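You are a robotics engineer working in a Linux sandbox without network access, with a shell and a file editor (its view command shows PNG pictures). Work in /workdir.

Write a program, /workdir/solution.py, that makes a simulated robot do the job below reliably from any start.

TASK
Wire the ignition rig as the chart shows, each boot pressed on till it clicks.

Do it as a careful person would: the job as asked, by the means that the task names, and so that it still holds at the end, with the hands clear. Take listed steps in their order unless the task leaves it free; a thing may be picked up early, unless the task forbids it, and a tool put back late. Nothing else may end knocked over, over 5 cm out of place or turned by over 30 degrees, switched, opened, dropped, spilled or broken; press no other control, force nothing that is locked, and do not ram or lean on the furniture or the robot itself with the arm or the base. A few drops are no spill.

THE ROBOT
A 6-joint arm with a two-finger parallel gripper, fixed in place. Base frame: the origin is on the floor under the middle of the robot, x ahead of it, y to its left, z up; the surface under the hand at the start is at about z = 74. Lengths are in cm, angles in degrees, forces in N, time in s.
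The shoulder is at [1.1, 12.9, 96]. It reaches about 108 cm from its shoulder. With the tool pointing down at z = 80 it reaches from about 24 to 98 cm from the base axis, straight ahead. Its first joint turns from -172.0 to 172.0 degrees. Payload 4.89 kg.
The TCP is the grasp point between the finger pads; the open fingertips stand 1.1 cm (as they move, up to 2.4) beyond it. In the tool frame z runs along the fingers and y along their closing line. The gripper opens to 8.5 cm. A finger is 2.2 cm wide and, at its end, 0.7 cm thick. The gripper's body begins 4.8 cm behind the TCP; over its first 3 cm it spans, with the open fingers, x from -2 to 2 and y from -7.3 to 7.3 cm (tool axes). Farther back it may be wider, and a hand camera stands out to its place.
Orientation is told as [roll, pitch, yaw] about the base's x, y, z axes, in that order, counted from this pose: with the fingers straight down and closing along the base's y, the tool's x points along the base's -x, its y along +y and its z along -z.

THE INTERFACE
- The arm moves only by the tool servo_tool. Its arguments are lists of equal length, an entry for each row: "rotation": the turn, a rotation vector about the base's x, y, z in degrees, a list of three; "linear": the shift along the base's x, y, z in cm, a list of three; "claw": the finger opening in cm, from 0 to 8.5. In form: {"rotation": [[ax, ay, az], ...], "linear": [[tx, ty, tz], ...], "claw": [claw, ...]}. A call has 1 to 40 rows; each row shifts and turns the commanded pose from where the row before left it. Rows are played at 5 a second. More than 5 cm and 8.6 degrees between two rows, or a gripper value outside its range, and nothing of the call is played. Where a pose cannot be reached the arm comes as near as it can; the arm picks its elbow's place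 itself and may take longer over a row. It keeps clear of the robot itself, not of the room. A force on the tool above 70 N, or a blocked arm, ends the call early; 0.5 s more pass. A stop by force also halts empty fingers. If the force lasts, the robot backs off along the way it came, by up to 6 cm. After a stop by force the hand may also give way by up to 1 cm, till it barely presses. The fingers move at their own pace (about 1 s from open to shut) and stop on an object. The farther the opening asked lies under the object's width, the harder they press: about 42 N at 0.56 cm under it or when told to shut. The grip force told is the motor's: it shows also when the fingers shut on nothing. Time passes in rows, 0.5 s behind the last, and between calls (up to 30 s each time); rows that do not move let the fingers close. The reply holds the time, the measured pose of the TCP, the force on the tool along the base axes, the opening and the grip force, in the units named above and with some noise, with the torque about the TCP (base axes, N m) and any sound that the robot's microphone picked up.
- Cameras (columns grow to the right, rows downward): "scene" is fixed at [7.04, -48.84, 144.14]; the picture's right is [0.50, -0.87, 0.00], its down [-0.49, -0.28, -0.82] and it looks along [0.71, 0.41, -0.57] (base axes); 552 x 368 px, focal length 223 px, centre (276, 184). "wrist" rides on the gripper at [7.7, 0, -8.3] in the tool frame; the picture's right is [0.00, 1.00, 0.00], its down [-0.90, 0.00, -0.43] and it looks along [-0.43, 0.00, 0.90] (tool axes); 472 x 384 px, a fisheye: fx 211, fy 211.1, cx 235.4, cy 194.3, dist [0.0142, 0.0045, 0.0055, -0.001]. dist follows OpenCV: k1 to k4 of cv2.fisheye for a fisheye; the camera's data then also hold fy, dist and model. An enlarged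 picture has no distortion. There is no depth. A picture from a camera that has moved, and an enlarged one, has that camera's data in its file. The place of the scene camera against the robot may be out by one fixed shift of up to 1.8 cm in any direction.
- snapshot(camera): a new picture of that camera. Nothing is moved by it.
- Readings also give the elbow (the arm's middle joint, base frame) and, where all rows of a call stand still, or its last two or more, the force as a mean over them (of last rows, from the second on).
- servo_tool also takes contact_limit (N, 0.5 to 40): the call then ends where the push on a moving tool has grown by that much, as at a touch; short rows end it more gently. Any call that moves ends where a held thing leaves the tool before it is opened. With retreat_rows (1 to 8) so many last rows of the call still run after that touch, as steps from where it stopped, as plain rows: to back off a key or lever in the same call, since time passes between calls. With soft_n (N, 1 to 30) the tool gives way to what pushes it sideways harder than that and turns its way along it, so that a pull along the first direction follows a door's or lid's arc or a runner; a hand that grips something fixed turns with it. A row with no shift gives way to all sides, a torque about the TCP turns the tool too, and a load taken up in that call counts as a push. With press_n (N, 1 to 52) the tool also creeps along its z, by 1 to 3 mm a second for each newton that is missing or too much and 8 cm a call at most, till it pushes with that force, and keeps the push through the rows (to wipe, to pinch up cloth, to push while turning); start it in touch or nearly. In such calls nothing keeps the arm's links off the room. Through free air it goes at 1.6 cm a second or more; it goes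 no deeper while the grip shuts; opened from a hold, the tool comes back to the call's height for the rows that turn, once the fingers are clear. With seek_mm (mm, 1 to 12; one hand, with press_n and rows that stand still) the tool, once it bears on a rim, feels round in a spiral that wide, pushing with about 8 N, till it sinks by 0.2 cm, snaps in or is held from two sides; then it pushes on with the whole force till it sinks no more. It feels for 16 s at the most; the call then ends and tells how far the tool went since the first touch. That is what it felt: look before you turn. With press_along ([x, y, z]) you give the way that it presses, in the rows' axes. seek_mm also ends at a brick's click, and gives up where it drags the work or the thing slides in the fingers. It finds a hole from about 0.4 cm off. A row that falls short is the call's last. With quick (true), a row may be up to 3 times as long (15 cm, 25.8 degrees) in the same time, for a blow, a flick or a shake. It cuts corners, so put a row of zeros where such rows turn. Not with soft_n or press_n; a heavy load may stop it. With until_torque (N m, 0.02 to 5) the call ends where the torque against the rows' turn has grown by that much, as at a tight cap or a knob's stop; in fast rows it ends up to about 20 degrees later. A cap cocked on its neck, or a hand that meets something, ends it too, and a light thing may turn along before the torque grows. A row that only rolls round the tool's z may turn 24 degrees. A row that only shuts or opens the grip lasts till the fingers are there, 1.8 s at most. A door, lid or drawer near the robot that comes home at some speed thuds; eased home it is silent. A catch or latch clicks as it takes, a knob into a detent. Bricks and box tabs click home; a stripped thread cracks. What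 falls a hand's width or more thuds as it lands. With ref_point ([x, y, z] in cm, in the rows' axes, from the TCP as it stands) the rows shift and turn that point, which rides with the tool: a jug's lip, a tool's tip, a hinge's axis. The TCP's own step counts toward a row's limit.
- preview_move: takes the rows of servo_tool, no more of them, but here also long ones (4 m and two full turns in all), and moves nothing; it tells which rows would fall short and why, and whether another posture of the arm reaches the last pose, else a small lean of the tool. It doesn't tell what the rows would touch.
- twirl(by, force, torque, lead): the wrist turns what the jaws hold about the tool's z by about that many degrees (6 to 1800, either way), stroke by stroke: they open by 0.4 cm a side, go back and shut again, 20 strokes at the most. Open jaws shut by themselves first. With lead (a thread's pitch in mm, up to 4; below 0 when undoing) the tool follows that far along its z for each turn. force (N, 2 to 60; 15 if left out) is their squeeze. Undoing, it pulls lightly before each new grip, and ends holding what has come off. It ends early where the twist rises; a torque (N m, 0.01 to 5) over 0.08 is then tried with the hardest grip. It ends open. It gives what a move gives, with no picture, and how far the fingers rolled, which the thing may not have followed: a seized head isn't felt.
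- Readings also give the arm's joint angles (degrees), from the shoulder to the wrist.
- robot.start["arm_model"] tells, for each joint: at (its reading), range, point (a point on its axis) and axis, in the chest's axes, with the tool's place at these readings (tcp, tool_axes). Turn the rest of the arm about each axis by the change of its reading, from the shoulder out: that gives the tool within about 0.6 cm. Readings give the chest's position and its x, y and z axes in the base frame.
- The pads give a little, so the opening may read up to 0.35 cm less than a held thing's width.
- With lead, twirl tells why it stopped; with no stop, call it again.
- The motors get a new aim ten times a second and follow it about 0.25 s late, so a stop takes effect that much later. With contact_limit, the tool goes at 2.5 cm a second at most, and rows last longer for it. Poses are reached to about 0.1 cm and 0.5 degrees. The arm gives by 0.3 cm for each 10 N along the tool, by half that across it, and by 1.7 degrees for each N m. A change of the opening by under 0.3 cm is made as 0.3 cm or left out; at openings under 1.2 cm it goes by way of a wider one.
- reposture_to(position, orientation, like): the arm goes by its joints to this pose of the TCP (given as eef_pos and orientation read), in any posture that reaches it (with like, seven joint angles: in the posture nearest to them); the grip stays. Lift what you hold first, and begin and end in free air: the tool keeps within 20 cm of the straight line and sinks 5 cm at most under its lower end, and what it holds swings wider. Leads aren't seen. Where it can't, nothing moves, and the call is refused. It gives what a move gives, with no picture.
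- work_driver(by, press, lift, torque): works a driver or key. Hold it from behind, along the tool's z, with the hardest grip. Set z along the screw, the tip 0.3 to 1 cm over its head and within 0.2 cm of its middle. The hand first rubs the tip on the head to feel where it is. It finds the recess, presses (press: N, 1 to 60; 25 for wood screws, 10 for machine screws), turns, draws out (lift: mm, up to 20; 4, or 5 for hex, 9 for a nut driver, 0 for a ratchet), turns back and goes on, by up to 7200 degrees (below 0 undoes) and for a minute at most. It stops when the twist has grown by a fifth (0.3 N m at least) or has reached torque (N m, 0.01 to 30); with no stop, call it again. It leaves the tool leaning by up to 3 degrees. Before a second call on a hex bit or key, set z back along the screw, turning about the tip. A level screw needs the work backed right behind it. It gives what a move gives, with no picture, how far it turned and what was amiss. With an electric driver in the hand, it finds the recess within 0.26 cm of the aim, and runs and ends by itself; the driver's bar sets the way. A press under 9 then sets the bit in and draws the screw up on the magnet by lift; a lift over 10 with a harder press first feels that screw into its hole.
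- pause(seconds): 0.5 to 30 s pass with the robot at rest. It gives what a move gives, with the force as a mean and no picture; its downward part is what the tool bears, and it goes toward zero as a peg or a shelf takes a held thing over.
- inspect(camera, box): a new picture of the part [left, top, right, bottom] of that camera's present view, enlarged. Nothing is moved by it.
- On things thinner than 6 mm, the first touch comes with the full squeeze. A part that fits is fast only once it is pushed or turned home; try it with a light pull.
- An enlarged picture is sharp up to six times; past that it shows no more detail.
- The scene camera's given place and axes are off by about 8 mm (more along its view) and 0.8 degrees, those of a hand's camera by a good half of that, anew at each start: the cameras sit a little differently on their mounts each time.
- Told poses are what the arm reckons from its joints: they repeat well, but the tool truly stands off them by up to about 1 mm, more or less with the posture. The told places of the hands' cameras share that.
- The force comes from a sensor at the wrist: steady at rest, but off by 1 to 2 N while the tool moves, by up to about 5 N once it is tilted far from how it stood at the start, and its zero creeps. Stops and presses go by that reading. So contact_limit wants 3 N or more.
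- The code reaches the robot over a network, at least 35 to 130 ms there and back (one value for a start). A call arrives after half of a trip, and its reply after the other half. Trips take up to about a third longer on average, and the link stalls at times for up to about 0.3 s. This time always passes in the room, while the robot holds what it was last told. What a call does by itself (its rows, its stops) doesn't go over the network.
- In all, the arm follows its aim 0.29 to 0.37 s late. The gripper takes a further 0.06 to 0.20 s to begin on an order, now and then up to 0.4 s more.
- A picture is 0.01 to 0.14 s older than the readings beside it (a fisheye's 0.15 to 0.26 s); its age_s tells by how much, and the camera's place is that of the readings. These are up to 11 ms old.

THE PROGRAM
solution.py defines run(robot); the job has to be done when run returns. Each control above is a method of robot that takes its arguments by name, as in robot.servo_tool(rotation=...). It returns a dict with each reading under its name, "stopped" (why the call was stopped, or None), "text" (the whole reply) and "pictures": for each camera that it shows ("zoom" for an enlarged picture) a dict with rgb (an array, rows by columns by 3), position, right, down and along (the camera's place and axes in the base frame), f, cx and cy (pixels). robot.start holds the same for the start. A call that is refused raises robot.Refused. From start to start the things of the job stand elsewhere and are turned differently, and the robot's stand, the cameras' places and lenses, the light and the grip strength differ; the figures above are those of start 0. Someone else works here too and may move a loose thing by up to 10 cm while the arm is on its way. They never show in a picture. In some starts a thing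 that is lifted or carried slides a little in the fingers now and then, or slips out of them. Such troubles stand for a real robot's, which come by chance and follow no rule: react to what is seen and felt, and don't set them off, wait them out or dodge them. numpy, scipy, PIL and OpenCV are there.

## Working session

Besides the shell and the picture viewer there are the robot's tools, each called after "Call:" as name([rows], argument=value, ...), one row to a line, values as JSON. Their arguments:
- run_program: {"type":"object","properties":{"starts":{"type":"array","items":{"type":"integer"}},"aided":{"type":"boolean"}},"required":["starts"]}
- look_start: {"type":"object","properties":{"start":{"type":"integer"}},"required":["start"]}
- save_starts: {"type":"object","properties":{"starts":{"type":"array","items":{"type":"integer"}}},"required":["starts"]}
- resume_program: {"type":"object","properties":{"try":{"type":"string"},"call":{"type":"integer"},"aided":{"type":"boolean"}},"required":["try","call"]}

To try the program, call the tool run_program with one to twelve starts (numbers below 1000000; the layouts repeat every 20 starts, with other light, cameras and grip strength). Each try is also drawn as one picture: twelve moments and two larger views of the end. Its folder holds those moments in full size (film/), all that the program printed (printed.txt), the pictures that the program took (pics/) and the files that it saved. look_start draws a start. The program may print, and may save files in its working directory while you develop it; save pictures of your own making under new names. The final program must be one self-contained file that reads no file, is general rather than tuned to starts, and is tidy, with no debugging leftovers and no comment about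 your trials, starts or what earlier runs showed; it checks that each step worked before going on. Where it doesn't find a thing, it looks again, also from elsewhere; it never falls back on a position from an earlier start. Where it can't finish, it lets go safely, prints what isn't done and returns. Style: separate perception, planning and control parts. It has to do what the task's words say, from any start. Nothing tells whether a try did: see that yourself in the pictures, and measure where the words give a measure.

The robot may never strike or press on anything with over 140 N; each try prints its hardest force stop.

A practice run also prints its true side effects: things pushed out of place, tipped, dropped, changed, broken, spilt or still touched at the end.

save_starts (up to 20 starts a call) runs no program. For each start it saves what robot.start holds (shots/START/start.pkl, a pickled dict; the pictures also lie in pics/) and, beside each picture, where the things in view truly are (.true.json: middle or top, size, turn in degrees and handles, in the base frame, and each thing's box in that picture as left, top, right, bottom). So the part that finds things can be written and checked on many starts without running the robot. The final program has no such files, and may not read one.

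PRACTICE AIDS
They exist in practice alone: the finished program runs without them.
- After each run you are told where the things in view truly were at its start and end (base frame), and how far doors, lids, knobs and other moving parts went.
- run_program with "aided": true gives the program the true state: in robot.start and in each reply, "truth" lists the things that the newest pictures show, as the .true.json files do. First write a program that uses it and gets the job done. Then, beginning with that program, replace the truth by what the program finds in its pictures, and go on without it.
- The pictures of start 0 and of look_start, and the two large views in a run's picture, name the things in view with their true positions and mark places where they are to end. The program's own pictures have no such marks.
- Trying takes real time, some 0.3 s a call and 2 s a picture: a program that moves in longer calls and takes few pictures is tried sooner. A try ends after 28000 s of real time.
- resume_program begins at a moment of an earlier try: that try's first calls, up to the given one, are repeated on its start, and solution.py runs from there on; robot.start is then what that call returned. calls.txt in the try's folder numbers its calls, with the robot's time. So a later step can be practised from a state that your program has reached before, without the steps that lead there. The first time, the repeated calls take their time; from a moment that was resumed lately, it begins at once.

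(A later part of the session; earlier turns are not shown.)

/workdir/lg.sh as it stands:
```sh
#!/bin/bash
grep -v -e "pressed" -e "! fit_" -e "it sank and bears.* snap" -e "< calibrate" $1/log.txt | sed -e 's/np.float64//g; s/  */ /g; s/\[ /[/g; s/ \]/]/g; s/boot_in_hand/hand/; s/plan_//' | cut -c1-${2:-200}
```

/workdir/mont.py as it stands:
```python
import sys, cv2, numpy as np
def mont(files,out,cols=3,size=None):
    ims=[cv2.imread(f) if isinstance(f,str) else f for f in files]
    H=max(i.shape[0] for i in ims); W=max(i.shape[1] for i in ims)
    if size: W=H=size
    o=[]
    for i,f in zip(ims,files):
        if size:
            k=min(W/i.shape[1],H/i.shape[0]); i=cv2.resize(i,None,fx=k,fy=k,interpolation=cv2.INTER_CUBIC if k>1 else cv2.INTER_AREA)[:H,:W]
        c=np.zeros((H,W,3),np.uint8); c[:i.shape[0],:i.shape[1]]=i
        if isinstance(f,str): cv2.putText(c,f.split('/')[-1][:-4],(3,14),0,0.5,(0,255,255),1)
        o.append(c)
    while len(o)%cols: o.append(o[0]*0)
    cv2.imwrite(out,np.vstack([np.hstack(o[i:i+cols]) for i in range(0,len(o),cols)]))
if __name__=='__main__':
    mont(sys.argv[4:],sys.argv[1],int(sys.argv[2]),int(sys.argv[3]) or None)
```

Call:
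run_program(starts=[4,5], aided=true)

```text
start 4: the program ran to its end; ended at 1713 s after 697 calls; force stops 0; side effects: none; picture: runs/021_start4/film.png
truly, at the start (base frame, cm): blue coil lead middle [60.3, 12.9, 74.4]; short tower boot middle [59.8, 3.8, 74.9], turned -69.0 degrees; short tower boot middle [64.1, 4.6, 74.9], turned -98.0 degrees; red plug lead middle [80.4, 17.9, 74.4]; short tower boot middle [74.3, 10.8, 74.9], turned -112.0 degrees; long plug boot middle [78.4, 9.2, 74.8], turned -118.0 degrees; red plug lead middle [97.0, 15.3, 74.4]; short tower boot middle [90.3, 8.8, 74.9], turned -117.0 degrees; long plug boot middle [94.3, 6.8, 74.8], turned -123.0 degrees; red plug lead middle [60.3, -45.4, 74.4]; short tower boot middle [56.7, -36.9, 74.9], turned -76.0 degrees; long plug boot middle [61.1, -36.6, 74.8], turned -29.0 degrees; red plug lead middle [90.2, -48.3, 74.4]; short tower boot middle [87.9, -39.3, 74.9], turned -84.0 degrees; long plug boot middle [92.3, -39.7, 74.8], turned -38.0 degrees
truly, at the end (base frame, cm): blue coil lead middle [72.0, -12.0, 92.5]; short tower boot middle [71.7, -18.5, 83.8], turned -16.0 degrees; short tower boot middle [71.0, -4.5, 85.2], turned -135.0 degrees; red plug lead middle [76.6, -12.2, 90.8]; short tower boot middle [69.4, -16.1, 82.6], turned -34.0 degrees; long plug boot middle [83.7, -11.2, 83.3], turned -92.0 degrees; red plug lead middle [80.0, -17.8, 90.2]; short tower boot middle [80.0, -17.8, 80.1], turned -104.0 degrees; long plug boot middle [83.7, -18.8, 83.3], turned -106.0 degrees; red plug lead middle [77.5, -9.6, 90.8]; short tower boot middle [74.1, -16.1, 82.6], turned 10.0 degrees; long plug boot middle [83.6, -3.6, 83.3], turned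 -61.0 degrees; red plug lead middle [90.2, -48.3, 74.4]; short tower boot middle [87.9, -39.3, 74.9], turned -84.0 degrees; long plug boot middle [92.3, -39.7, 74.8], turned -38.0 degrees
Trying again: the free end of the red lead from the plug 3 to the rear right tower cannot be got at.
Trying again: the free end of the red lead from the plug 3 to the rear right tower cannot be got at.
Trying again: the free end of the red lead from the plug 3 to the rear right tower cannot be got at.
Trying again: the free end of the red lead from the plug 3 to the rear right tower cannot be got at.
Trying again: the free end of the red lead from the plug 3 to the rear right tower cannot be got at.
Trying again: the free end of the red lead from the plug 3 to the rear right tower cannot be got at.
Trying again: the free end of the red lead from the plug 3 to the rear right tower cannot be got at.
Trying again: the boot is not in the fingers.
Trying again: a lead cannot be got at.
Trying again: the boot has moved.
Trying again: a lead cannot be got at.
Trying again: a lead cannot be got at.
Trying again: a lead cannot be got at.
Trying again: the boot has moved.
Not done: the red lead from the plug 3 to the rear right tower.
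Not done: the red lead from the plug 4 to the front right tower.
calls 697 cpu 886

start 5: the program ran to its end; ended at 1359 s after 621 calls; force stops 0; side effects: none; picture: runs/021_start5/film.png
truly, at the start (base frame, cm): blue coil lead middle [42.2, 11.5, 74.4]; short tower boot middle [37.3, 3.8, 74.9], turned -98.0 degrees; short tower boot middle [41.5, 2.4, 74.9], turned -127.0 degrees; red plug lead middle [63.0, 20.5, 74.4]; short tower boot middle [58.0, 12.6, 74.9], turned -104.0 degrees; long plug boot middle [62.3, 11.6, 74.8], turned -110.0 degrees; red plug lead middle [79.6, 12.1, 74.4]; short tower boot middle [73.2, 5.2, 74.9], turned -114.0 degrees; long plug boot middle [77.3, 3.5, 74.8], turned -120.0 degrees; red plug lead middle [46.8, -48.4, 74.4]; short tower boot middle [43.5, -39.8, 74.9], turned -78.0 degrees; long plug boot middle [47.9, -39.6, 74.8], turned -31.0 degrees; red plug lead middle [60.8, -48.0, 74.4]; short tower boot middle [60.7, -38.7, 74.9], turned -98.0 degrees; long plug boot middle [64.9, -40.1, 74.8], turned -52.0 degrees
truly, at the end (base frame, cm): blue coil lead middle [57.1, -12.0, 92.5]; short tower boot middle [56.7, -18.5, 83.8], turned -16.0 degrees; short tower boot middle [56.0, -4.5, 85.2], turned -135.0 degrees; red plug lead middle [63.3, -9.4, 91.0]; short tower boot middle [59.1, -16.1, 82.6], turned -104.0 degrees; long plug boot middle [68.7, -3.6, 83.3], turned -61.0 degrees; red plug lead middle [61.8, -23.1, 91.1]; short tower boot middle [54.4, -20.8, 82.6], turned -132.0 degrees; long plug boot middle [68.7, -26.4, 83.3], turned -91.0 degrees; red plug lead middle [60.9, -13.2, 90.8]; short tower boot middle [54.4, -16.1, 82.6], turned -59.0 degrees; long plug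 boot middle [68.7, -11.2, 83.3], turned 74.0 degrees; red plug lead middle [63.4, -21.5, 90.6]; short tower boot middle [59.1, -20.8, 82.6], turned -64.0 degrees; long plug boot middle [68.7, -18.9, 83.3], turned 60.0 degrees
Trying again: the boot sits badly in the fingers.
Trying again: the boot sits badly in the fingers.
Trying again: the boot sits badly in the fingers.
Trying again: the boot sits badly in the fingers.
calls 621 cpu 170
```

```bash
cd /workdir; ./lg.sh runs/021_start5 175 | grep -v -e "> fit_" ; ls runs/021_start5/*.pkl | grep -v -e truth -e in_hand | xargs -n1 basename | tr '\n' ' '
```

```text
[29] < wiring_order [plug 1, plug 2, coil, plug 3, plug 4]
[44] < find_leads [{<rs [57.86 12.6 74.82] [-0.34 -0.94 -0.06] s0.83> <rl [62.19 11.58 74.82] [-0.34 -0.94 -0.02] s0.82> L30}]
[44] > take grip 0.8 op3.2 sl36 P([62.6 12.8 76.4] h70) <rl [-0.52 0. 1.99] [0.59 -0. 0.81] s0.82>
[52] < hand <rl [-0.48 0. 2.04] [0.6 0. 0.8] s0.55>
[55] < first_end way 2.1 top 33 to P([69.4 -5. 88.5] h120)
[59] < hand <rl [-0.38 0. 1.92] [0.6 0. 0.8] s0.58>
[63] < press True
[76] < find_free_end {<rl [68.58 -3.64 83.12] [-0. -0. -1.] s1.00> <rs [64.95 -5.21 80.14] [0.12 0.14 -0.98] s0.79> L30}
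[76] > take grip 0.9 op3.4 sl37 P([64.8 -6.7 81.3] h89) <rs [-0.18 0. 1.88] [0.6 0. 0.8] s0.79>
[87] < hand <rs [-0.06 0. 2.05] [0.58 0. 0.82] s0.53>
[87] < second_end way 0.8 top 14 to P([58.1 -17.1 87.5] h45)
[90] < hand <rs [0.05 0. 2.04] [0.59 0. 0.81] s0.54>
[93] < press True
[109] inspect seated 2 ['2:30/22']
[124] < find_leads [{<rl [64.84 -40.2 74.64] [0.21 0.98 -0.02] s0.90> <rs [60.68 -38.77 74.78] [0.23 0.97 0.01] s0.76> L29}]
[124] > take grip 1.6 op3.2 sl36 P([64.6 -41.4 76.4] h-102) <rl [-0.66 0. 2.09] [0.59 0. 0.81] s0.90>
[133] < hand <rl [-0.45 0. 2.15] [0.59 0. 0.8] s0.41>
[133] > recover
[150] inspect seated 2 ['2:30/22']
[159] < find_leads [{<rl [47.83 -39.74 74.73] [-0.15 0.99 -0.02] s0.92> L32}, {<rl [64.75 -40.19 74.64] [0.2 0.98 -0.02] s0.91> <rs [60.68 -38.79 74.8] [0.23 0.97 -0.] s0.73> 
[159] > take grip 1.1 op3.2 sl36 P([48. -41. 76.3] h-82) <rl [-0.52 0. 1.99] [0.59 0. 0.81] s0.92>
[171] < hand <rl [-0.37 0. 2.02] [0.6 0. 0.8] s0.51>
[174] < first_end way 3.8 top 33 to P([68.2 -12.7 88.5] h75)
[178] < hand <rl [-0.27 0. 2.09] [0.62 0. 0.79] s0.58>
[183] < press True
[196] < find_free_end {<rl [68.59 -11.24 83.12] [-0. -0. -1.] s1.00> <rs [72.3 -12.19 80.02] [-0.16 0.11 -0.98] s0.94> L29}
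[196] > take grip 0.6 op3.4 sl37 P([73.2 -13.4 81.2] h121) <rs [-0.18 -0. 1.88] [0.6 -0. 0.8] s0.94>
[205] < hand <rs [-0.05 0. 1.94] [0.59 0. 0.81] s0.59>
[205] < second_end way 1.2 top 16 to P([53.1 -15.9 87.4] h-15)
[208] < hand <rs [-0.08 0. 1.88] [0.58 0. 0.81] s0.69>
[212] < press True
[228] inspect seated 4 ['2:30/22', '2:29/21']
[243] < find_leads [{<bs [37.26 3.73 74.81] [-0.29 -0.95 -0.07] s0.79> <bs [41.44 2.38 74.86] [-0.3 -0.95 -0.06] s0.73> L31}]
[243] > take grip 0.7 op3.4 sl36 P([41.8 3.6 76.5] h72) <bs [-0.46 -0. 2.07] [0.59 -0. 0.81] s0.73>
[253] < hand <bs [-0.33 0. 2.02] [0.65 0. 0.76] s0.63>
[256] < first_end way 2.7 top 33 to P([54.8 -5.7 89.8] h45)
[260] < hand <bs [-0.26 0. 1.88] [0.66 0. 0.75] s0.63>
[265] < press True
[278] < find_free_end {<bs [55.88 -4.56 85.05] [-0. -0. -1.] s1.00> <bs [53.18 -0.94 81.55] [0.17 -0.12 -0.98] s0.65> L31}
[278] > take grip 0.5 op3.4 sl37 P([51.9 -0.2 82.6] h-30) <bs [-0.18 0. 1.88] [0.6 -0. 0.8] s0.65>
[289] < hand <bs [-0.11 0. 1.98] [0.59 0. 0.8] s0.65>
[289] < second_end way 1.1 top 17 to P([56.6 -19.8 88.6] h90)
[292] < hand <bs [-0.03 0. 1.99] [0.61 0. 0.79] s0.61>
[297] < press True
[313] inspect seated 6 ['2:30/22', '2:29/22', '2:31/24']
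[328] < find_leads [{<rl [64.72 -40.19 74.69] [0.2 0.98 -0.02] s0.95> <rs [60.64 -38.79 74.85] [0.23 0.97 -0.02] s0.75> L29}]
[328] > take grip 1.5 op3.2 sl36 P([64.5 -41.4 76.5] h-101) <rl [-0.66 0. 2.09] [0.59 0. 0.81] s0.95>
[339] < hand <rl [-0.5 0. 2.09] [0.61 0. 0.79] s0.37>
[339] > recover
[356] inspect seated 6 ['2:30/22', '2:29/22', '2:31/24']
[365] < find_leads [{<rl [64.64 -40.29 74.61] [0.17 0.98 0.01] s0.87> <rs [60.69 -38.78 74.77] [0.23 0.97 0.] s0.73> L29}]
[365] > take grip 4.7 op3.2 sl36 P([64.4 -41.6 76.4] h-100) <rl [-0.66 -0. 2.09] [0.59 -0. 0.81] s0.87>
[376] < hand <rl [-0.42 0. 2.26] [0.59 0. 0.8] s0.41>
[376] > recover
[395] inspect seated 6 ['2:30/22', '2:29/21', '2:31/24']
[404] < find_leads [{<rl [64.59 -40.21 74.63] [0.18 0.98 -0.01] s0.85> <rs [60.66 -38.8 74.81] [0.23 0.97 -0.] s0.73> L29}]
[404] > take grip 7.7 op3.2 sl36 P([64.4 -41.5 76.4] h-100) <rl [-0.66 0. 2.09] [0.59 0. 0.81] s0.85>
[416] < hand <rl [-0.4 0. 2.17] [0.6 0. 0.8] s0.42>
[416] > recover
[435] inspect seated 6 ['2:30/22', '2:29/21', '2:31/24']
[444] < find_leads [{<rl [64.53 -40.21 74.6] [0.15 0.99 0.05] s0.75> <rs [60.66 -38.79 74.81] [0.23 0.97 -0.01] s0.73> L29}]
[444] > take grip 10.7 op3.2 sl36 P([64.3 -41.6 76.3] h-99) <rl [-0.66 0. 2.09] [0.59 -0. 0.81] s0.75>
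[457] < hand <rl [-0.47 0. 2.24] [0.56 0. 0.83] s0.44>
[460] < first_end way 4.2 top 33 to P([67.8 -20.3 88.7] h60)
[464] < hand <rl [-0.22 0. 2.22] [0.56 0. 0.83] s0.56>
[469] < press True
[482] < find_free_end {<rl [68.6 -18.84 83.12] [-0. -0. -1.] s1.00> <rs [72.03 -20.96 80.06] [-0.13 0.16 -0.98] s0.82> L29}
[482] > take grip 1.5 op3.4 sl37 P([73.1 -20.3 81.5] h-134) <rs [-0.18 0. 1.88] [0.6 -0. 0.8] s0.82>
[493] < hand <rs [-0.03 0. 1.86] [0.62 0. 0.78] s0.62>
[493] < second_end way 2.5 top 21 to P([59.3 -22.1 87.3] h105)
[497] < hand <rs [0.07 0. 1.82] [0.62 0. 0.78] s0.54>
[500] < press True
[516] inspect seated 8 ['2:30/22', '2:29/22', '2:31/24', '2:29/22']
[531] < find_leads [{<rs [73.08 5.17 74.86] [-0.49 -0.87 -0.02] s0.89> <rl [77.17 3.46 74.74] [-0.5 -0.87 -0.01] s0.78> L30}]
[531] > lay_elsewhere Scene dict
[531] > take grip 2.1 op3.4 sl72 P([73.3 5.3 76.8] h61) <rs [-0.38 0. 1.93] [0.95 -0. 0.31] s0.89>
[556] < find_leads [{<rl [63.47 24. 74.67] [0.74 -0.67 -0.02] s0.91> <rs [57.17 18.95 74.83] [0.5 -0.87 -0.02] s0.79> L30}]
[556] > take grip 1.5 op3.2 sl36 P([62.5 24.9 76.5] h138) <rl [-0.66 0. 2.09] [0.59 0. 0.81] s0.91>
[564] < hand <rl [-0.51 0. 2.] [0.6 0. 0.8] s0.47>
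[566] < first_end way 1.8 top 33 to P([68.6 -28. 88.4] h90)
[570] < hand <rl [-0.38 0. 1.98] [0.62 0. 0.79] s0.51>
[575] < press True
[588] < find_free_end {<rl [68.62 -26.44 83.12] [-0. -0. -1.] s1.00> <rs [64.8 -26.89 80.05] [0.17 0.06 -0.98] s0.77> L30}
[588] > take grip 0.7 op3.4 sl37 P([63.9 -28.1 81.2] h59) <rs [-0.18 0. 1.88] [0.6 0. 0.8] s0.77>
[599] < hand <rs [-0.02 0. 1.84] [0.59 0. 0.8] s0.62>
[599] < second_end way 0.7 top 13 to P([53.2 -21.2 87.4] h15)
[602] < hand <rs [-0.03 0. 1.88] [0.59 0. 0.8] s0.67>
[605] < press True
[621] inspect seated 10 ['2:30/22', '2:29/21', '2:31/24', '2:29/22', '2:29/22']
find_free_end_0076.pkl find_free_end_0196.pkl find_free_end_0278.pkl find_free_end_0482.pkl find_free_end_0588.pkl find_leads_0044.pkl find_leads_0124.pkl find_leads_0159.pkl find_leads_0243.pkl find_leads_0328.pkl find_leads_0365.pkl find_leads_0404.pkl find_leads_0444.pkl find_leads_0531.pkl find_leads_0556.pkl inspect_0109.pkl inspect_0150.pkl inspect_0228.pkl inspect_0313.pkl inspect_0356.pkl inspect_0395.pkl inspect_0435.pkl inspect_0516.pkl inspect_0621.pkl 
```

```bash
cd /workdir && ./lg.sh runs/021_start4 175 | grep -v -e "> fit_" | awk -F'[][]' '$2>215' | head -70 ; ls runs/021_start4/*.pkl | grep -v -e truth -e in_hand | xargs -n1 basename | tr '\n' ' '
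```

```text
[220] < find_leads [{<bs [59.86 3.8 74.87] [0.2 -0.98 -0.04] s0.89> <bs [64.18 4.65 74.91] [0.2 -0.98 -0.03] s0.89> L31}]
[220] > take grip 0.8 op3.4 sl36 P([63.9 6. 76.5] h101) <bs [-0.46 0. 2.07] [0.59 -0. 0.81] s0.89>
[229] < hand <bs [-0.37 0. 1.97] [0.61 0. 0.79] s0.66>
[232] < first_end way 3.0 top 33 to P([69.9 -5.5 89.9] h45)
[236] < hand <bs [-0.27 0. 2.02] [0.63 0. 0.77] s0.59>
[241] < press True
[254] < find_free_end {<bs [70.98 -4.45 85.13] [-0. -0. -1.] s1.00> <bs [68.2 -1.02 81.59] [0.19 -0.12 -0.97] s0.92> L31}
[254] > take grip 0.4 op3.4 sl37 P([66.8 -0.2 82.7] h-29) <bs [-0.18 -0. 1.88] [0.6 -0. 0.8] s0.92>
[263] < hand <bs [-0.04 0. 1.84] [0.59 0. 0.8] s0.76>
[263] < second_end way 1.1 top 17 to P([71.7 -19.6 88.6] h90)
[266] < hand <bs [-0.15 0. 1.88] [0.59 0. 0.81] s0.63>
[271] < press True
[287] inspect seated 6 ['2:29/21', '2:30/22', '2:31/24']
[302] < find_leads [{<rs [90.34 8.86 74.97] [-0.52 -0.85 -0.05] s0.90> <rl [94.31 6.92 74.87] [-0.53 -0.85 -0.05] s0.86> L29}]
[302] > lay_elsewhere Scene dict
[302] > take grip 0.3 op3.4 sl87 P([90.1 8.5 76.8] h59) <rs [-0.4 -0. 1.79] [1. -0. 0.05] s0.90>
[325] < find_leads [{<rl [84.39 30.63 74.82] [0.77 -0.64 -0.] s0.93> <rs [78.46 25.2 74.94] [0.52 -0.85 -0.01] s0.89> L30}]
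[325] > take grip 1.0 op3.2 sl36 P([83.4 31.5 76.4] h140) <rl [-0.52 0. 1.99] [0.59 -0. 0.81] s0.93>
[333] < hand <rl [-0.49 0. 1.98] [0.58 0. 0.81] s0.48>
[335] < first_end way 4.4 top 33 to P([83.3 -20.2 88.5] h75)
[339] < hand <rl [-0.37 0. 2.04] [0.59 0. 0.81] s0.61>
[343] < press True
[356] < find_free_end {<rl [83.68 -18.75 83.2] [-0. -0. -1.] s1.00> <rs [79.96 -17.75 80.01] [0.2 0.01 -0.98] s0.79> L30}
[356] > recover
[369] inspect seated 7 ['2:29/21', '2:30/22', '2:31/24', '1:30/23']
[378] < find_free_end {<rl [83.68 -18.75 83.2] [-0. -0. -1.] s1.00> <rs [79.98 -17.77 80.06] [0.2 0.01 -0.98] s0.70> L30}
[378] > recover
[391] inspect seated 7 ['2:28/21', '2:30/22', '2:31/24', '1:30/23']
[400] < find_free_end {<rl [83.68 -18.75 83.2] [-0. -0. -1.] s1.00> <rs [80.03 -17.86 80.02] [0.23 -0.03 -0.97] s0.69> L30}
[400] > recover
[413] inspect seated 7 ['2:29/21', '2:30/22', '2:31/24', '1:29/23']
[422] < find_free_end {<rl [83.68 -18.75 83.2] [-0. -0. -1.] s1.00> <rs [79.94 -17.8 80.14] [0.21 0.01 -0.98] s0.77> L30}
[422] > recover
[435] inspect seated 7 ['2:29/21', '2:30/22', '2:31/24', '1:30/23']
[444] < find_free_end {<rl [83.68 -18.75 83.2] [-0. -0. -1.] s1.00> <rs [79.95 -17.73 80.01] [0.2 0.01 -0.98] s0.74> L30}
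[444] > recover
[457] inspect seated 7 ['2:29/21', '2:30/22', '2:31/24', '1:29/22']
[466] < find_free_end {<rl [83.68 -18.75 83.2] [-0. -0. -1.] s1.00> <rs [79.95 -17.74 80.01] [0.2 0.02 -0.98] s0.81> L30}
[466] > recover
[479] inspect seated 7 ['2:28/21', '2:30/22', '2:31/24', '1:30/23']
[488] < find_free_end {<rl [83.68 -18.75 83.2] [-0. -0. -1.] s1.00> <rs [79.99 -17.8 80.04] [0.22 -0.01 -0.98] s0.69> L30}
[488] > recover
[501] inspect seated 7 ['2:29/21', '2:30/22', '2:31/24', '1:30/23']
[525] < find_leads [{<rs [79.82 -18.79 80.41] [0.11 -0.56 -0.82] s0.63> <rs [81.6 -1.89 89.97] [-0.16 0.98 0.08] s0.50> L32}, {<rl [69.13 -15.15 84.91] [-0.33 -0.2 -0.92] s0.6
[525] > lay_elsewhere Scene dict
[525] > take grip 0.7 op3.4 sl112 P([81.5 -0.9 91.7] h-80) <rs [-0.37 0. 1.96] [0.92 0. -0.38] s0.50>
[534] ! take the boot is not in the fingers
[534] ! lay_elsewhere the boot is not in the fingers
[534] > recover
[551] inspect seated 7 ['2:28/21', '2:30/22', '2:31/24', '1:30/23']
[560] < find_leads [{<rs [84.03 -9.43 78.75] [-0.02 -0.13 -0.99] s0.54> L32}]
[560] > lay_elsewhere Scene dict
[560] ! lay_elsewhere a lead cannot be got at
[560] > recover
[573] inspect seated 7 ['2:29/21', '2:30/22', '2:31/24', '1:30/23']
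[582] < find_leads [{<rs [84.15 -9.24 78.23] [-0.06 -0.17 -0.98] s0.59> L32}, {<rl [81.89 -2.95 89.76] [-0.45 0.37 0.81] s0.50> L32}]
[582] > lay_elsewhere Scene dict
[582] > take grip 2.5 op3.2 sl144 P([81.7 -2.8 91.9] h-39) <rl [-0.23 0. 2.14] [0.58 -0. -0.81] s0.50>
[587] ! take the boot has moved
[587] ! lay_elsewhere the boot has moved
[587] > recover
[602] inspect seated 7 ['2:29/22', '2:30/22', '2:31/24', '1:30/23']
[611] < find_leads [{<rs [84.07 -9.28 78.33] [-0.01 -0.14 -0.99] s0.60> L32}]
[611] > lay_elsewhere Scene dict
[611] ! lay_elsewhere a lead cannot be got at
[611] > recover
[624] inspect seated 7 ['2:28/20', '2:30/22', '2:31/24', '1:30/23']
[633] < find_leads [{<rs [84.02 -9.31 78.46] [0.04 -0.14 -0.99] s0.55> L32}]
[633] > lay_elsewhere Scene dict
[633] ! lay_elsewhere a lead cannot be got at
find_free_end_0080.pkl find_free_end_0171.pkl find_free_end_0254.pkl find_free_end_0356.pkl find_free_end_0378.pkl find_free_end_0400.pkl find_free_end_0422.pkl find_free_end_0444.pkl find_free_end_0466.pkl find_free_end_0488.pkl find_leads_0044.pkl find_leads_0134.pkl find_leads_0220.pkl find_leads_0302.pkl find_leads_0325.pkl find_leads_0525.pkl find_leads_0560.pkl find_leads_0582.pkl find_leads_0611.pkl find_leads_0633.pkl find_leads_0655.pkl find_leads_0677.pkl inspect_0119.pkl inspect_0205.pkl inspect_0287.pkl inspect_0369.pkl inspect_0391.pkl inspect_0413.pkl inspect_0435.pkl inspect_0457.pkl inspect_0479.pkl inspect_0501.pkl inspect_0551.pkl inspect_0573.pkl inspect_0602.pkl inspect_0624.pkl inspect_0646.pkl inspect_0668.pkl inspect_0697.pkl 
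```

```bash
cd /workdir && python3 dv.py 4 420 runs/021_start5/inspect_0621.pkl runs/021_start4/inspect_0369.pkl runs/021_start5/boot_in_hand_0{133,339,376,171}.pkl
```

```text
(no output)
```

View /workdir/v/a.png

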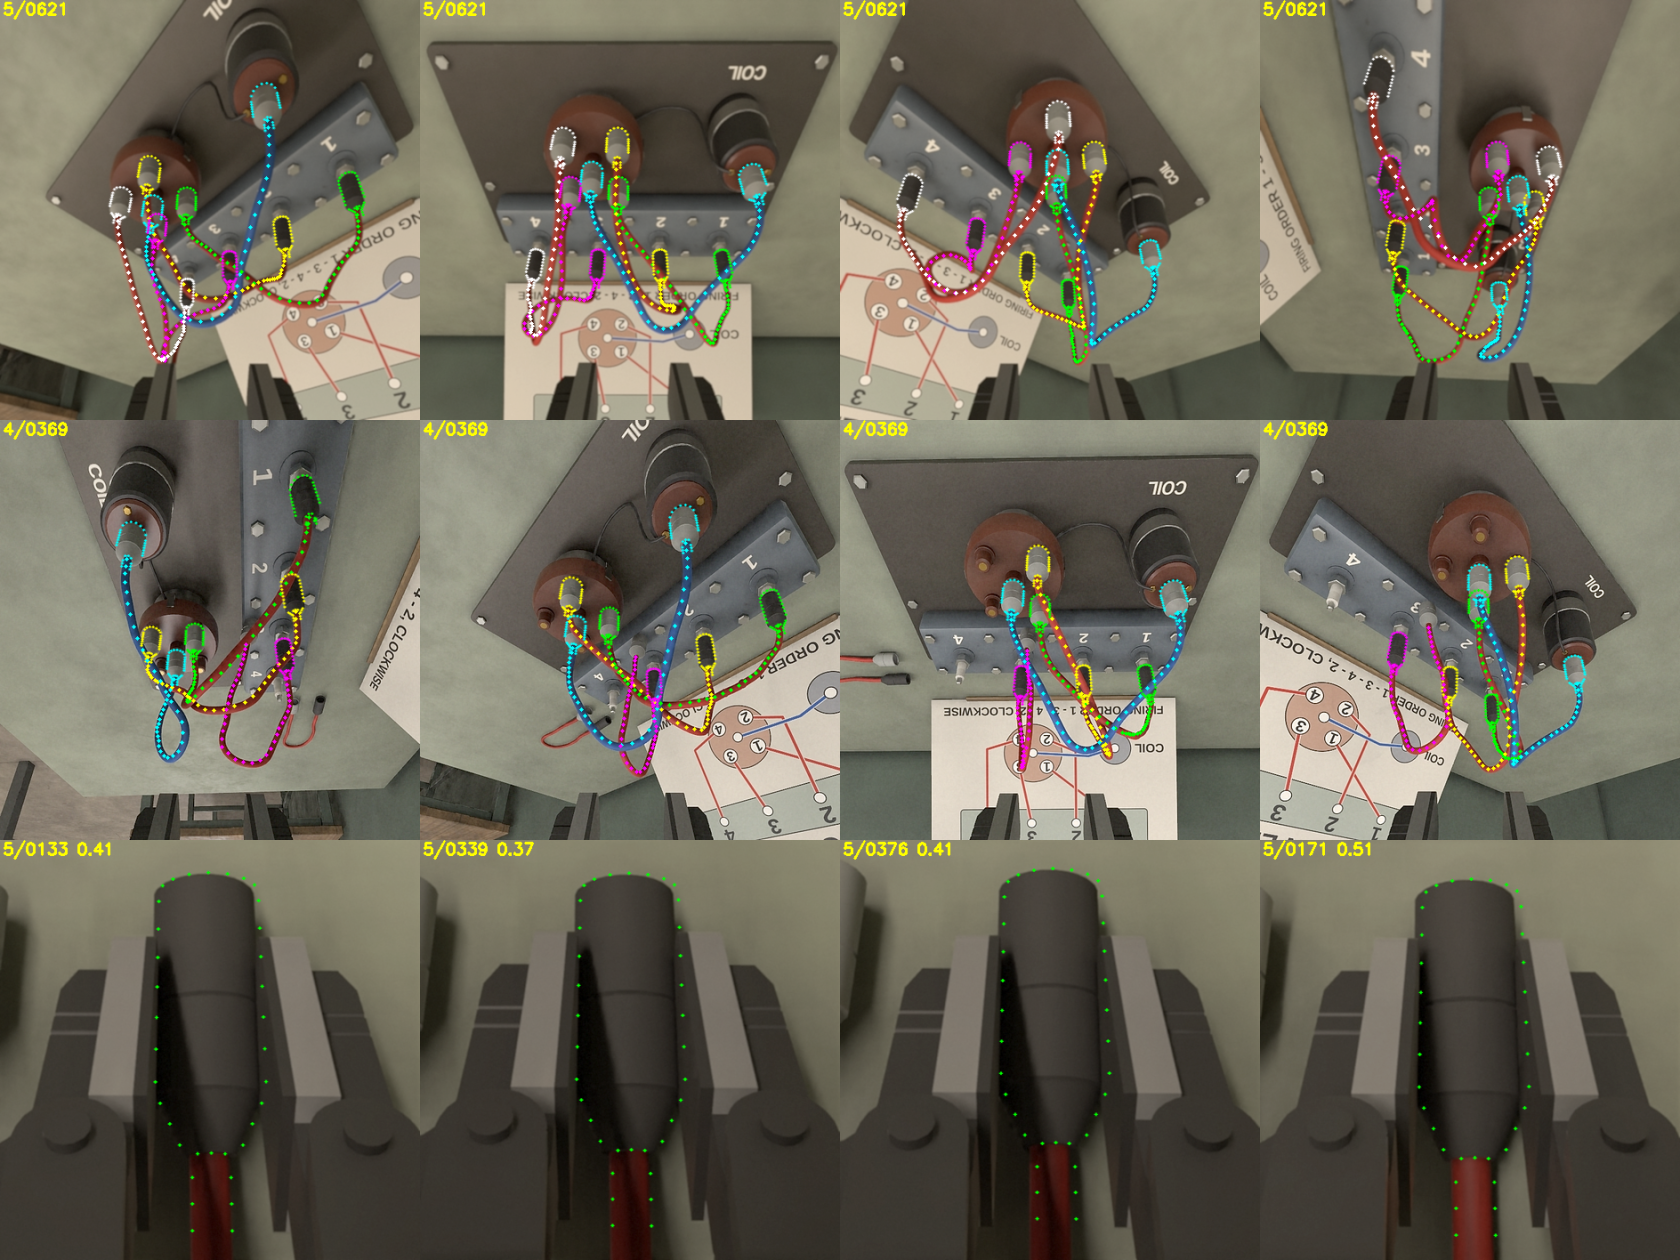

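```bash
cd /workdir && wc -l src/*.py && cat src/a_geometry.py
```

```text
  265 src/a_geometry.py
  608 src/b_perception.py
  595 src/c_planning.py
  114 src/d_control.py
  334 src/e_job.py
 1916 total
"""Wire the ignition rig as its chart shows, pressing each boot on till it clicks.

A lead is picked up by one boot with a slanted hand, turned upright and pressed
on.  It keeps its U shape, so its other boot then hangs beside the first; that
one is found, taken and pressed on in turn.

Lengths are in cm, angles in degrees, forces in N.
"""
from collections import Counter
from contextlib import suppress
from dataclasses import dataclass, replace
from functools import cache, cached_property, reduce
from itertools import combinations, groupby, islice, permutations, product

import cv2
import numpy as np
from scipy.ndimage import grey_erosion
from scipy.optimize import least_squares, linear_sum_assignment
from scipy.spatial import cKDTree
from scipy.spatial.transform import Rotation

# =============================================================================
# Geometry and the shapes of the parts
# =============================================================================

UP = np.array([0.0, 0.0, 1.0])
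TOOL_DOWN = np.diag([-1.0, 1.0, -1.0])
CAMERA_IN_TOOL = np.array([7.7, 0.0, -8.3])
TABLE_GUESS = 74.0
BRASS_RADIUS = 0.37
CHAMFER = 0.04
CABLE_RADIUS = 0.28
CABLE_LENGTH = 29.5


class Setback(Exception):
    """A step did not work; the job can go on after a new look."""


def unit(v):
    v = np.asarray(v, float)
    return v / np.maximum(np.linalg.norm(v, axis=-1, keepdims=True), 1e-9)


def turn(vector):
    """Rotation matrix of a rotation vector."""
    return cv2.Rodrigues(np.radians(vector))[0]


def turn_of(matrix):
    """Rotation vector of a rotation matrix."""
    return Rotation.from_matrix(matrix).as_rotvec(degrees=True)


def bearing(angle):
    """Level unit vector at this angle from the x axis."""
    return np.array([np.cos(np.radians(angle)), np.sin(np.radians(angle)), 0.0])


def bearing_of(vector):
    return np.degrees(np.arctan2(vector[..., 1], vector[..., 0]))


def wrapped(angle):
    return (angle + 180) % 360 - 180


def angle_between(a, b):
    return np.degrees(np.arccos(np.clip(np.sum(unit(a) * unit(b), axis=-1), -1, 1)))


def across(axis):
    """Two unit vectors square to an axis and to each other."""
    first = unit(np.cross(axis, UP if abs(axis[2]) < 0.9 else [1.0, 0.0, 0.0]))
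    return first, np.cross(axis, first)


def aligning(a, b):
    """The shortest rotation that takes direction a to direction b."""
    return turn(unit(np.cross(a, b)) * angle_between(a, b))


def length_of(curve):
    return np.linalg.norm(np.diff(curve, axis=0), axis=1).sum()


def resampled(curve, step):
    """Evenly spaced points on the line through the points of a curve."""
    along = np.r_[0, np.cumsum(np.linalg.norm(np.diff(curve, axis=0), axis=1))]
    stops = np.linspace(0, along[-1], int(along[-1] / step) + 2)
    return np.column_stack([np.interp(stops, along, column) for column in np.transpose(curve)])


def segment_distance(points, a, b):
    share = np.clip((points - a) @ (b - a) / np.sum((b - a) ** 2), 0, 1)
    return np.linalg.norm(points - a - share[..., None] * (b - a), axis=-1)


@dataclass(frozen=True, eq=False)
class Pose:
    """A place and three axes (the columns of a rotation) in the base frame."""
    at: np.ndarray
    axes: np.ndarray

    def to_world(self, points):
        return np.asarray(points) @ self.axes.T + self.at

    def to_local(self, points):
        return (np.asarray(points) - self.at) @ self.axes

    def shifted(self, by):
        return Pose(self.at + by, self.axes)

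    def backed(self, distance):
        """This tool pose, drawn back along the fingers."""
        return self.shifted(-distance * self.axes[:, 2])


def tool_axes(heading, tilt):
    """Fingers leaning from straight down toward a heading, the camera trailing."""
    return turn(UP * heading) @ turn([0, -tilt, 0]) @ TOOL_DOWN


@dataclass(frozen=True)
class BootShape:
    """A cone from the cable to the shoulder, then a grooved tube to the mouth."""
    name: str
    neck: float
    radius: float
    shoulder: float
    groove: float
    length: float

    @property
    def flare(self):
        return (self.radius - self.neck) / self.shoulder


SHORT = BootShape("short", neck=0.39, radius=0.94, shoulder=0.9, groove=1.8, length=3.18)
LONG = BootShape("long", neck=0.39, radius=0.84, shoulder=0.9, groove=2.19, length=4.19)


@dataclass(frozen=True, eq=False)
class Boot:
    """The cable enters at `tip`; `axis` points from there to the mouth."""
    shape: BootShape
    colour: str
    tip: np.ndarray
    axis: np.ndarray
    support: float = 0.0

    @property
    def mouth(self):
        return self.tip + self.axis * self.shape.length

    @property
    def middle(self):
        return self.tip + self.axis * self.shape.length / 2

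    def to_world(self, pose):
        return replace(self, tip=pose.to_world(self.tip), axis=pose.axes @ self.axis)

    def to_local(self, pose):
        return replace(self, tip=pose.to_local(self.tip), axis=self.axis @ pose.axes)

    def distance(self, points):
        """About how far points lie outside the boot."""
        along, *aside = np.moveaxis((points - self.tip) @ np.column_stack([self.axis, *across(self.axis)]), -1, 0)
        off = np.sqrt(aside[0] ** 2 + aside[1] ** 2)
        radius = np.clip(self.shape.neck + self.shape.flare * along, self.shape.neck, self.shape.radius)
        return outside(off - radius, np.abs(along - self.shape.length / 2) - self.shape.length / 2)


@dataclass(frozen=True, eq=False)
class Lead:
    """A lead as far as it is known: one or both of its boots, and its cable from the first boot on."""
    boots: tuple
    cable: np.ndarray

    @property
    def colour(self):
        return self.boots[0].colour


def outside(*excess):
    """Signed distance from a box or cylinder, given the excess over each extent."""
    return np.sqrt(sum(np.maximum(part, 0) ** 2 for part in excess)) + np.minimum(reduce(np.maximum, excess), 0)


@dataclass(frozen=True, eq=False)
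class Terminal:
    """An upright post that takes a boot; `depth` is how far a boot goes on."""
    name: str
    shape: BootShape
    top: np.ndarray
    depth: float

    @property
    def seat(self):
        return self.top - UP * self.depth

    def seated_boot(self, colour):
        return Boot(self.shape, colour, self.seat + UP * self.shape.length, -UP, support=1.0)


@dataclass(frozen=True, eq=False)
class Wire:
    """Two terminals that the chart joins, and the colour of the lead for that."""
    colour: str
    ends: tuple

    def __str__(self):
        return f"the {self.colour} lead from the {self.ends[0].name} to the {self.ends[1].name}"


class Rig:
    """The rig.  Its frame stands on the table under the cap: x to the chart, y left."""

    TOWERS = {"rear left tower": (2.35, 2.35, 8.37), "rear right tower": (2.35, -2.35, 8.37),
              "front left tower": (-2.35, 2.35, 8.37), "front right tower": (-2.35, -2.35, 8.37),
              "centre tower": (0.0, 0.0, 9.57), "coil": (-0.7, 14.0, 10.93)}
    PLUGS = {f"plug {n + 1}": (12.0, 14.9 - 7.6 * n, 9.1) for n in range(4)}
    PLATE = ((-7.0, -14.5, 0.0), (16.5, 21.5, 0.85))
    HEAD = ((7.7, -12.0, 0.0), (15.4, 19.0, 4.2))
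    BOLTS = ([(x, y, 1.35) for x in (-5.8, 6.6) for y in (-13.2, 20.2)]
             + [(x, y, 4.75) for x in (9.0, 14.5) for y in (-11.2, -4.0, 3.5, 11.0, 18.2)])
    CAP_RADIUS, CAP_TOP, COIL_RADIUS, COIL_TOP = 4.5, 6.6, 2.6, 9.2
    CHART_FOOT, CHART_LEAN, CHART_SIZE = (25.7, 3.6, 0.0), 30.0, (41.5, 30.5)

    def __init__(self, origin, yaw):
        self.yaw = yaw
        self.frame = Pose(np.asarray(origin, float), turn(UP * yaw))
        self.table = self.frame.at[2]
        self.terminals = {name: Terminal(name, SHORT, self.frame.to_world(top), 1.4)
                          for name, top in self.TOWERS.items()}
        self.terminals.update({name: Terminal(name, LONG, self.frame.to_world(top), 2.0)
                               for name, top in self.PLUGS.items()})
        self.posts = (
            [(0, 0, self.CAP_TOP, self.CAP_RADIUS), (-0.7, 14.0, self.COIL_TOP, self.COIL_RADIUS)]
            + [(x, y, z, 0.65) for x, y, z in self.TOWERS.values()]
            + [(x, y, z - 1.45, 0.9) for x, y, z in self.TOWERS.values()]
            + [(x, y, z, 0.55) for x, y, z in self.PLUGS.values()]
            + [(x, y, z - 3.1, 0.95) for x, y, z in self.PLUGS.values()]
            + [(x, y, z, 0.6) for x, y, z in self.BOLTS])
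        right, up = np.array([0.0, -1.0, 0.0]), turn([0, self.CHART_LEAN, 0]) @ UP
        self.chart = Pose(self.frame.to_world(self.CHART_FOOT),
                          self.frame.axes @ np.column_stack([right, up, np.cross(right, up)]))

    def distance(self, points):
        """How far points lie from the rig and the chart."""
        local = self.frame.to_local(points)
        gaps = [outside(*np.moveaxis(np.maximum(low - local, local - high), -1, 0))
                for low, high in (self.PLATE, self.HEAD)]
        x, y, z = np.moveaxis(local, -1, 0).astype(np.float32, order="C")
        gaps += [outside(np.sqrt((x - a) ** 2 + (y - b) ** 2) - radius, z - top) for a, b, top, radius in self.posts]
        x, y, z = np.moveaxis(self.chart.to_local(points), -1, 0)
        width, height = self.CHART_SIZE
        gaps.append(outside(np.abs(x) - width / 2 - 1, y - height - 1, z - 1, -z - 14))
        return reduce(np.minimum, gaps)

    def screens(self, points):
        """Which points lie in the chart, the cap, the coil or the room that fitted leads take up."""
        local = self.frame.to_local(points)
        bows = np.all((local > (-5, -9, 8)) & (local < (14, 17, 24)), axis=-1)
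        return bows | (self.distance(points) < 0.6)
```

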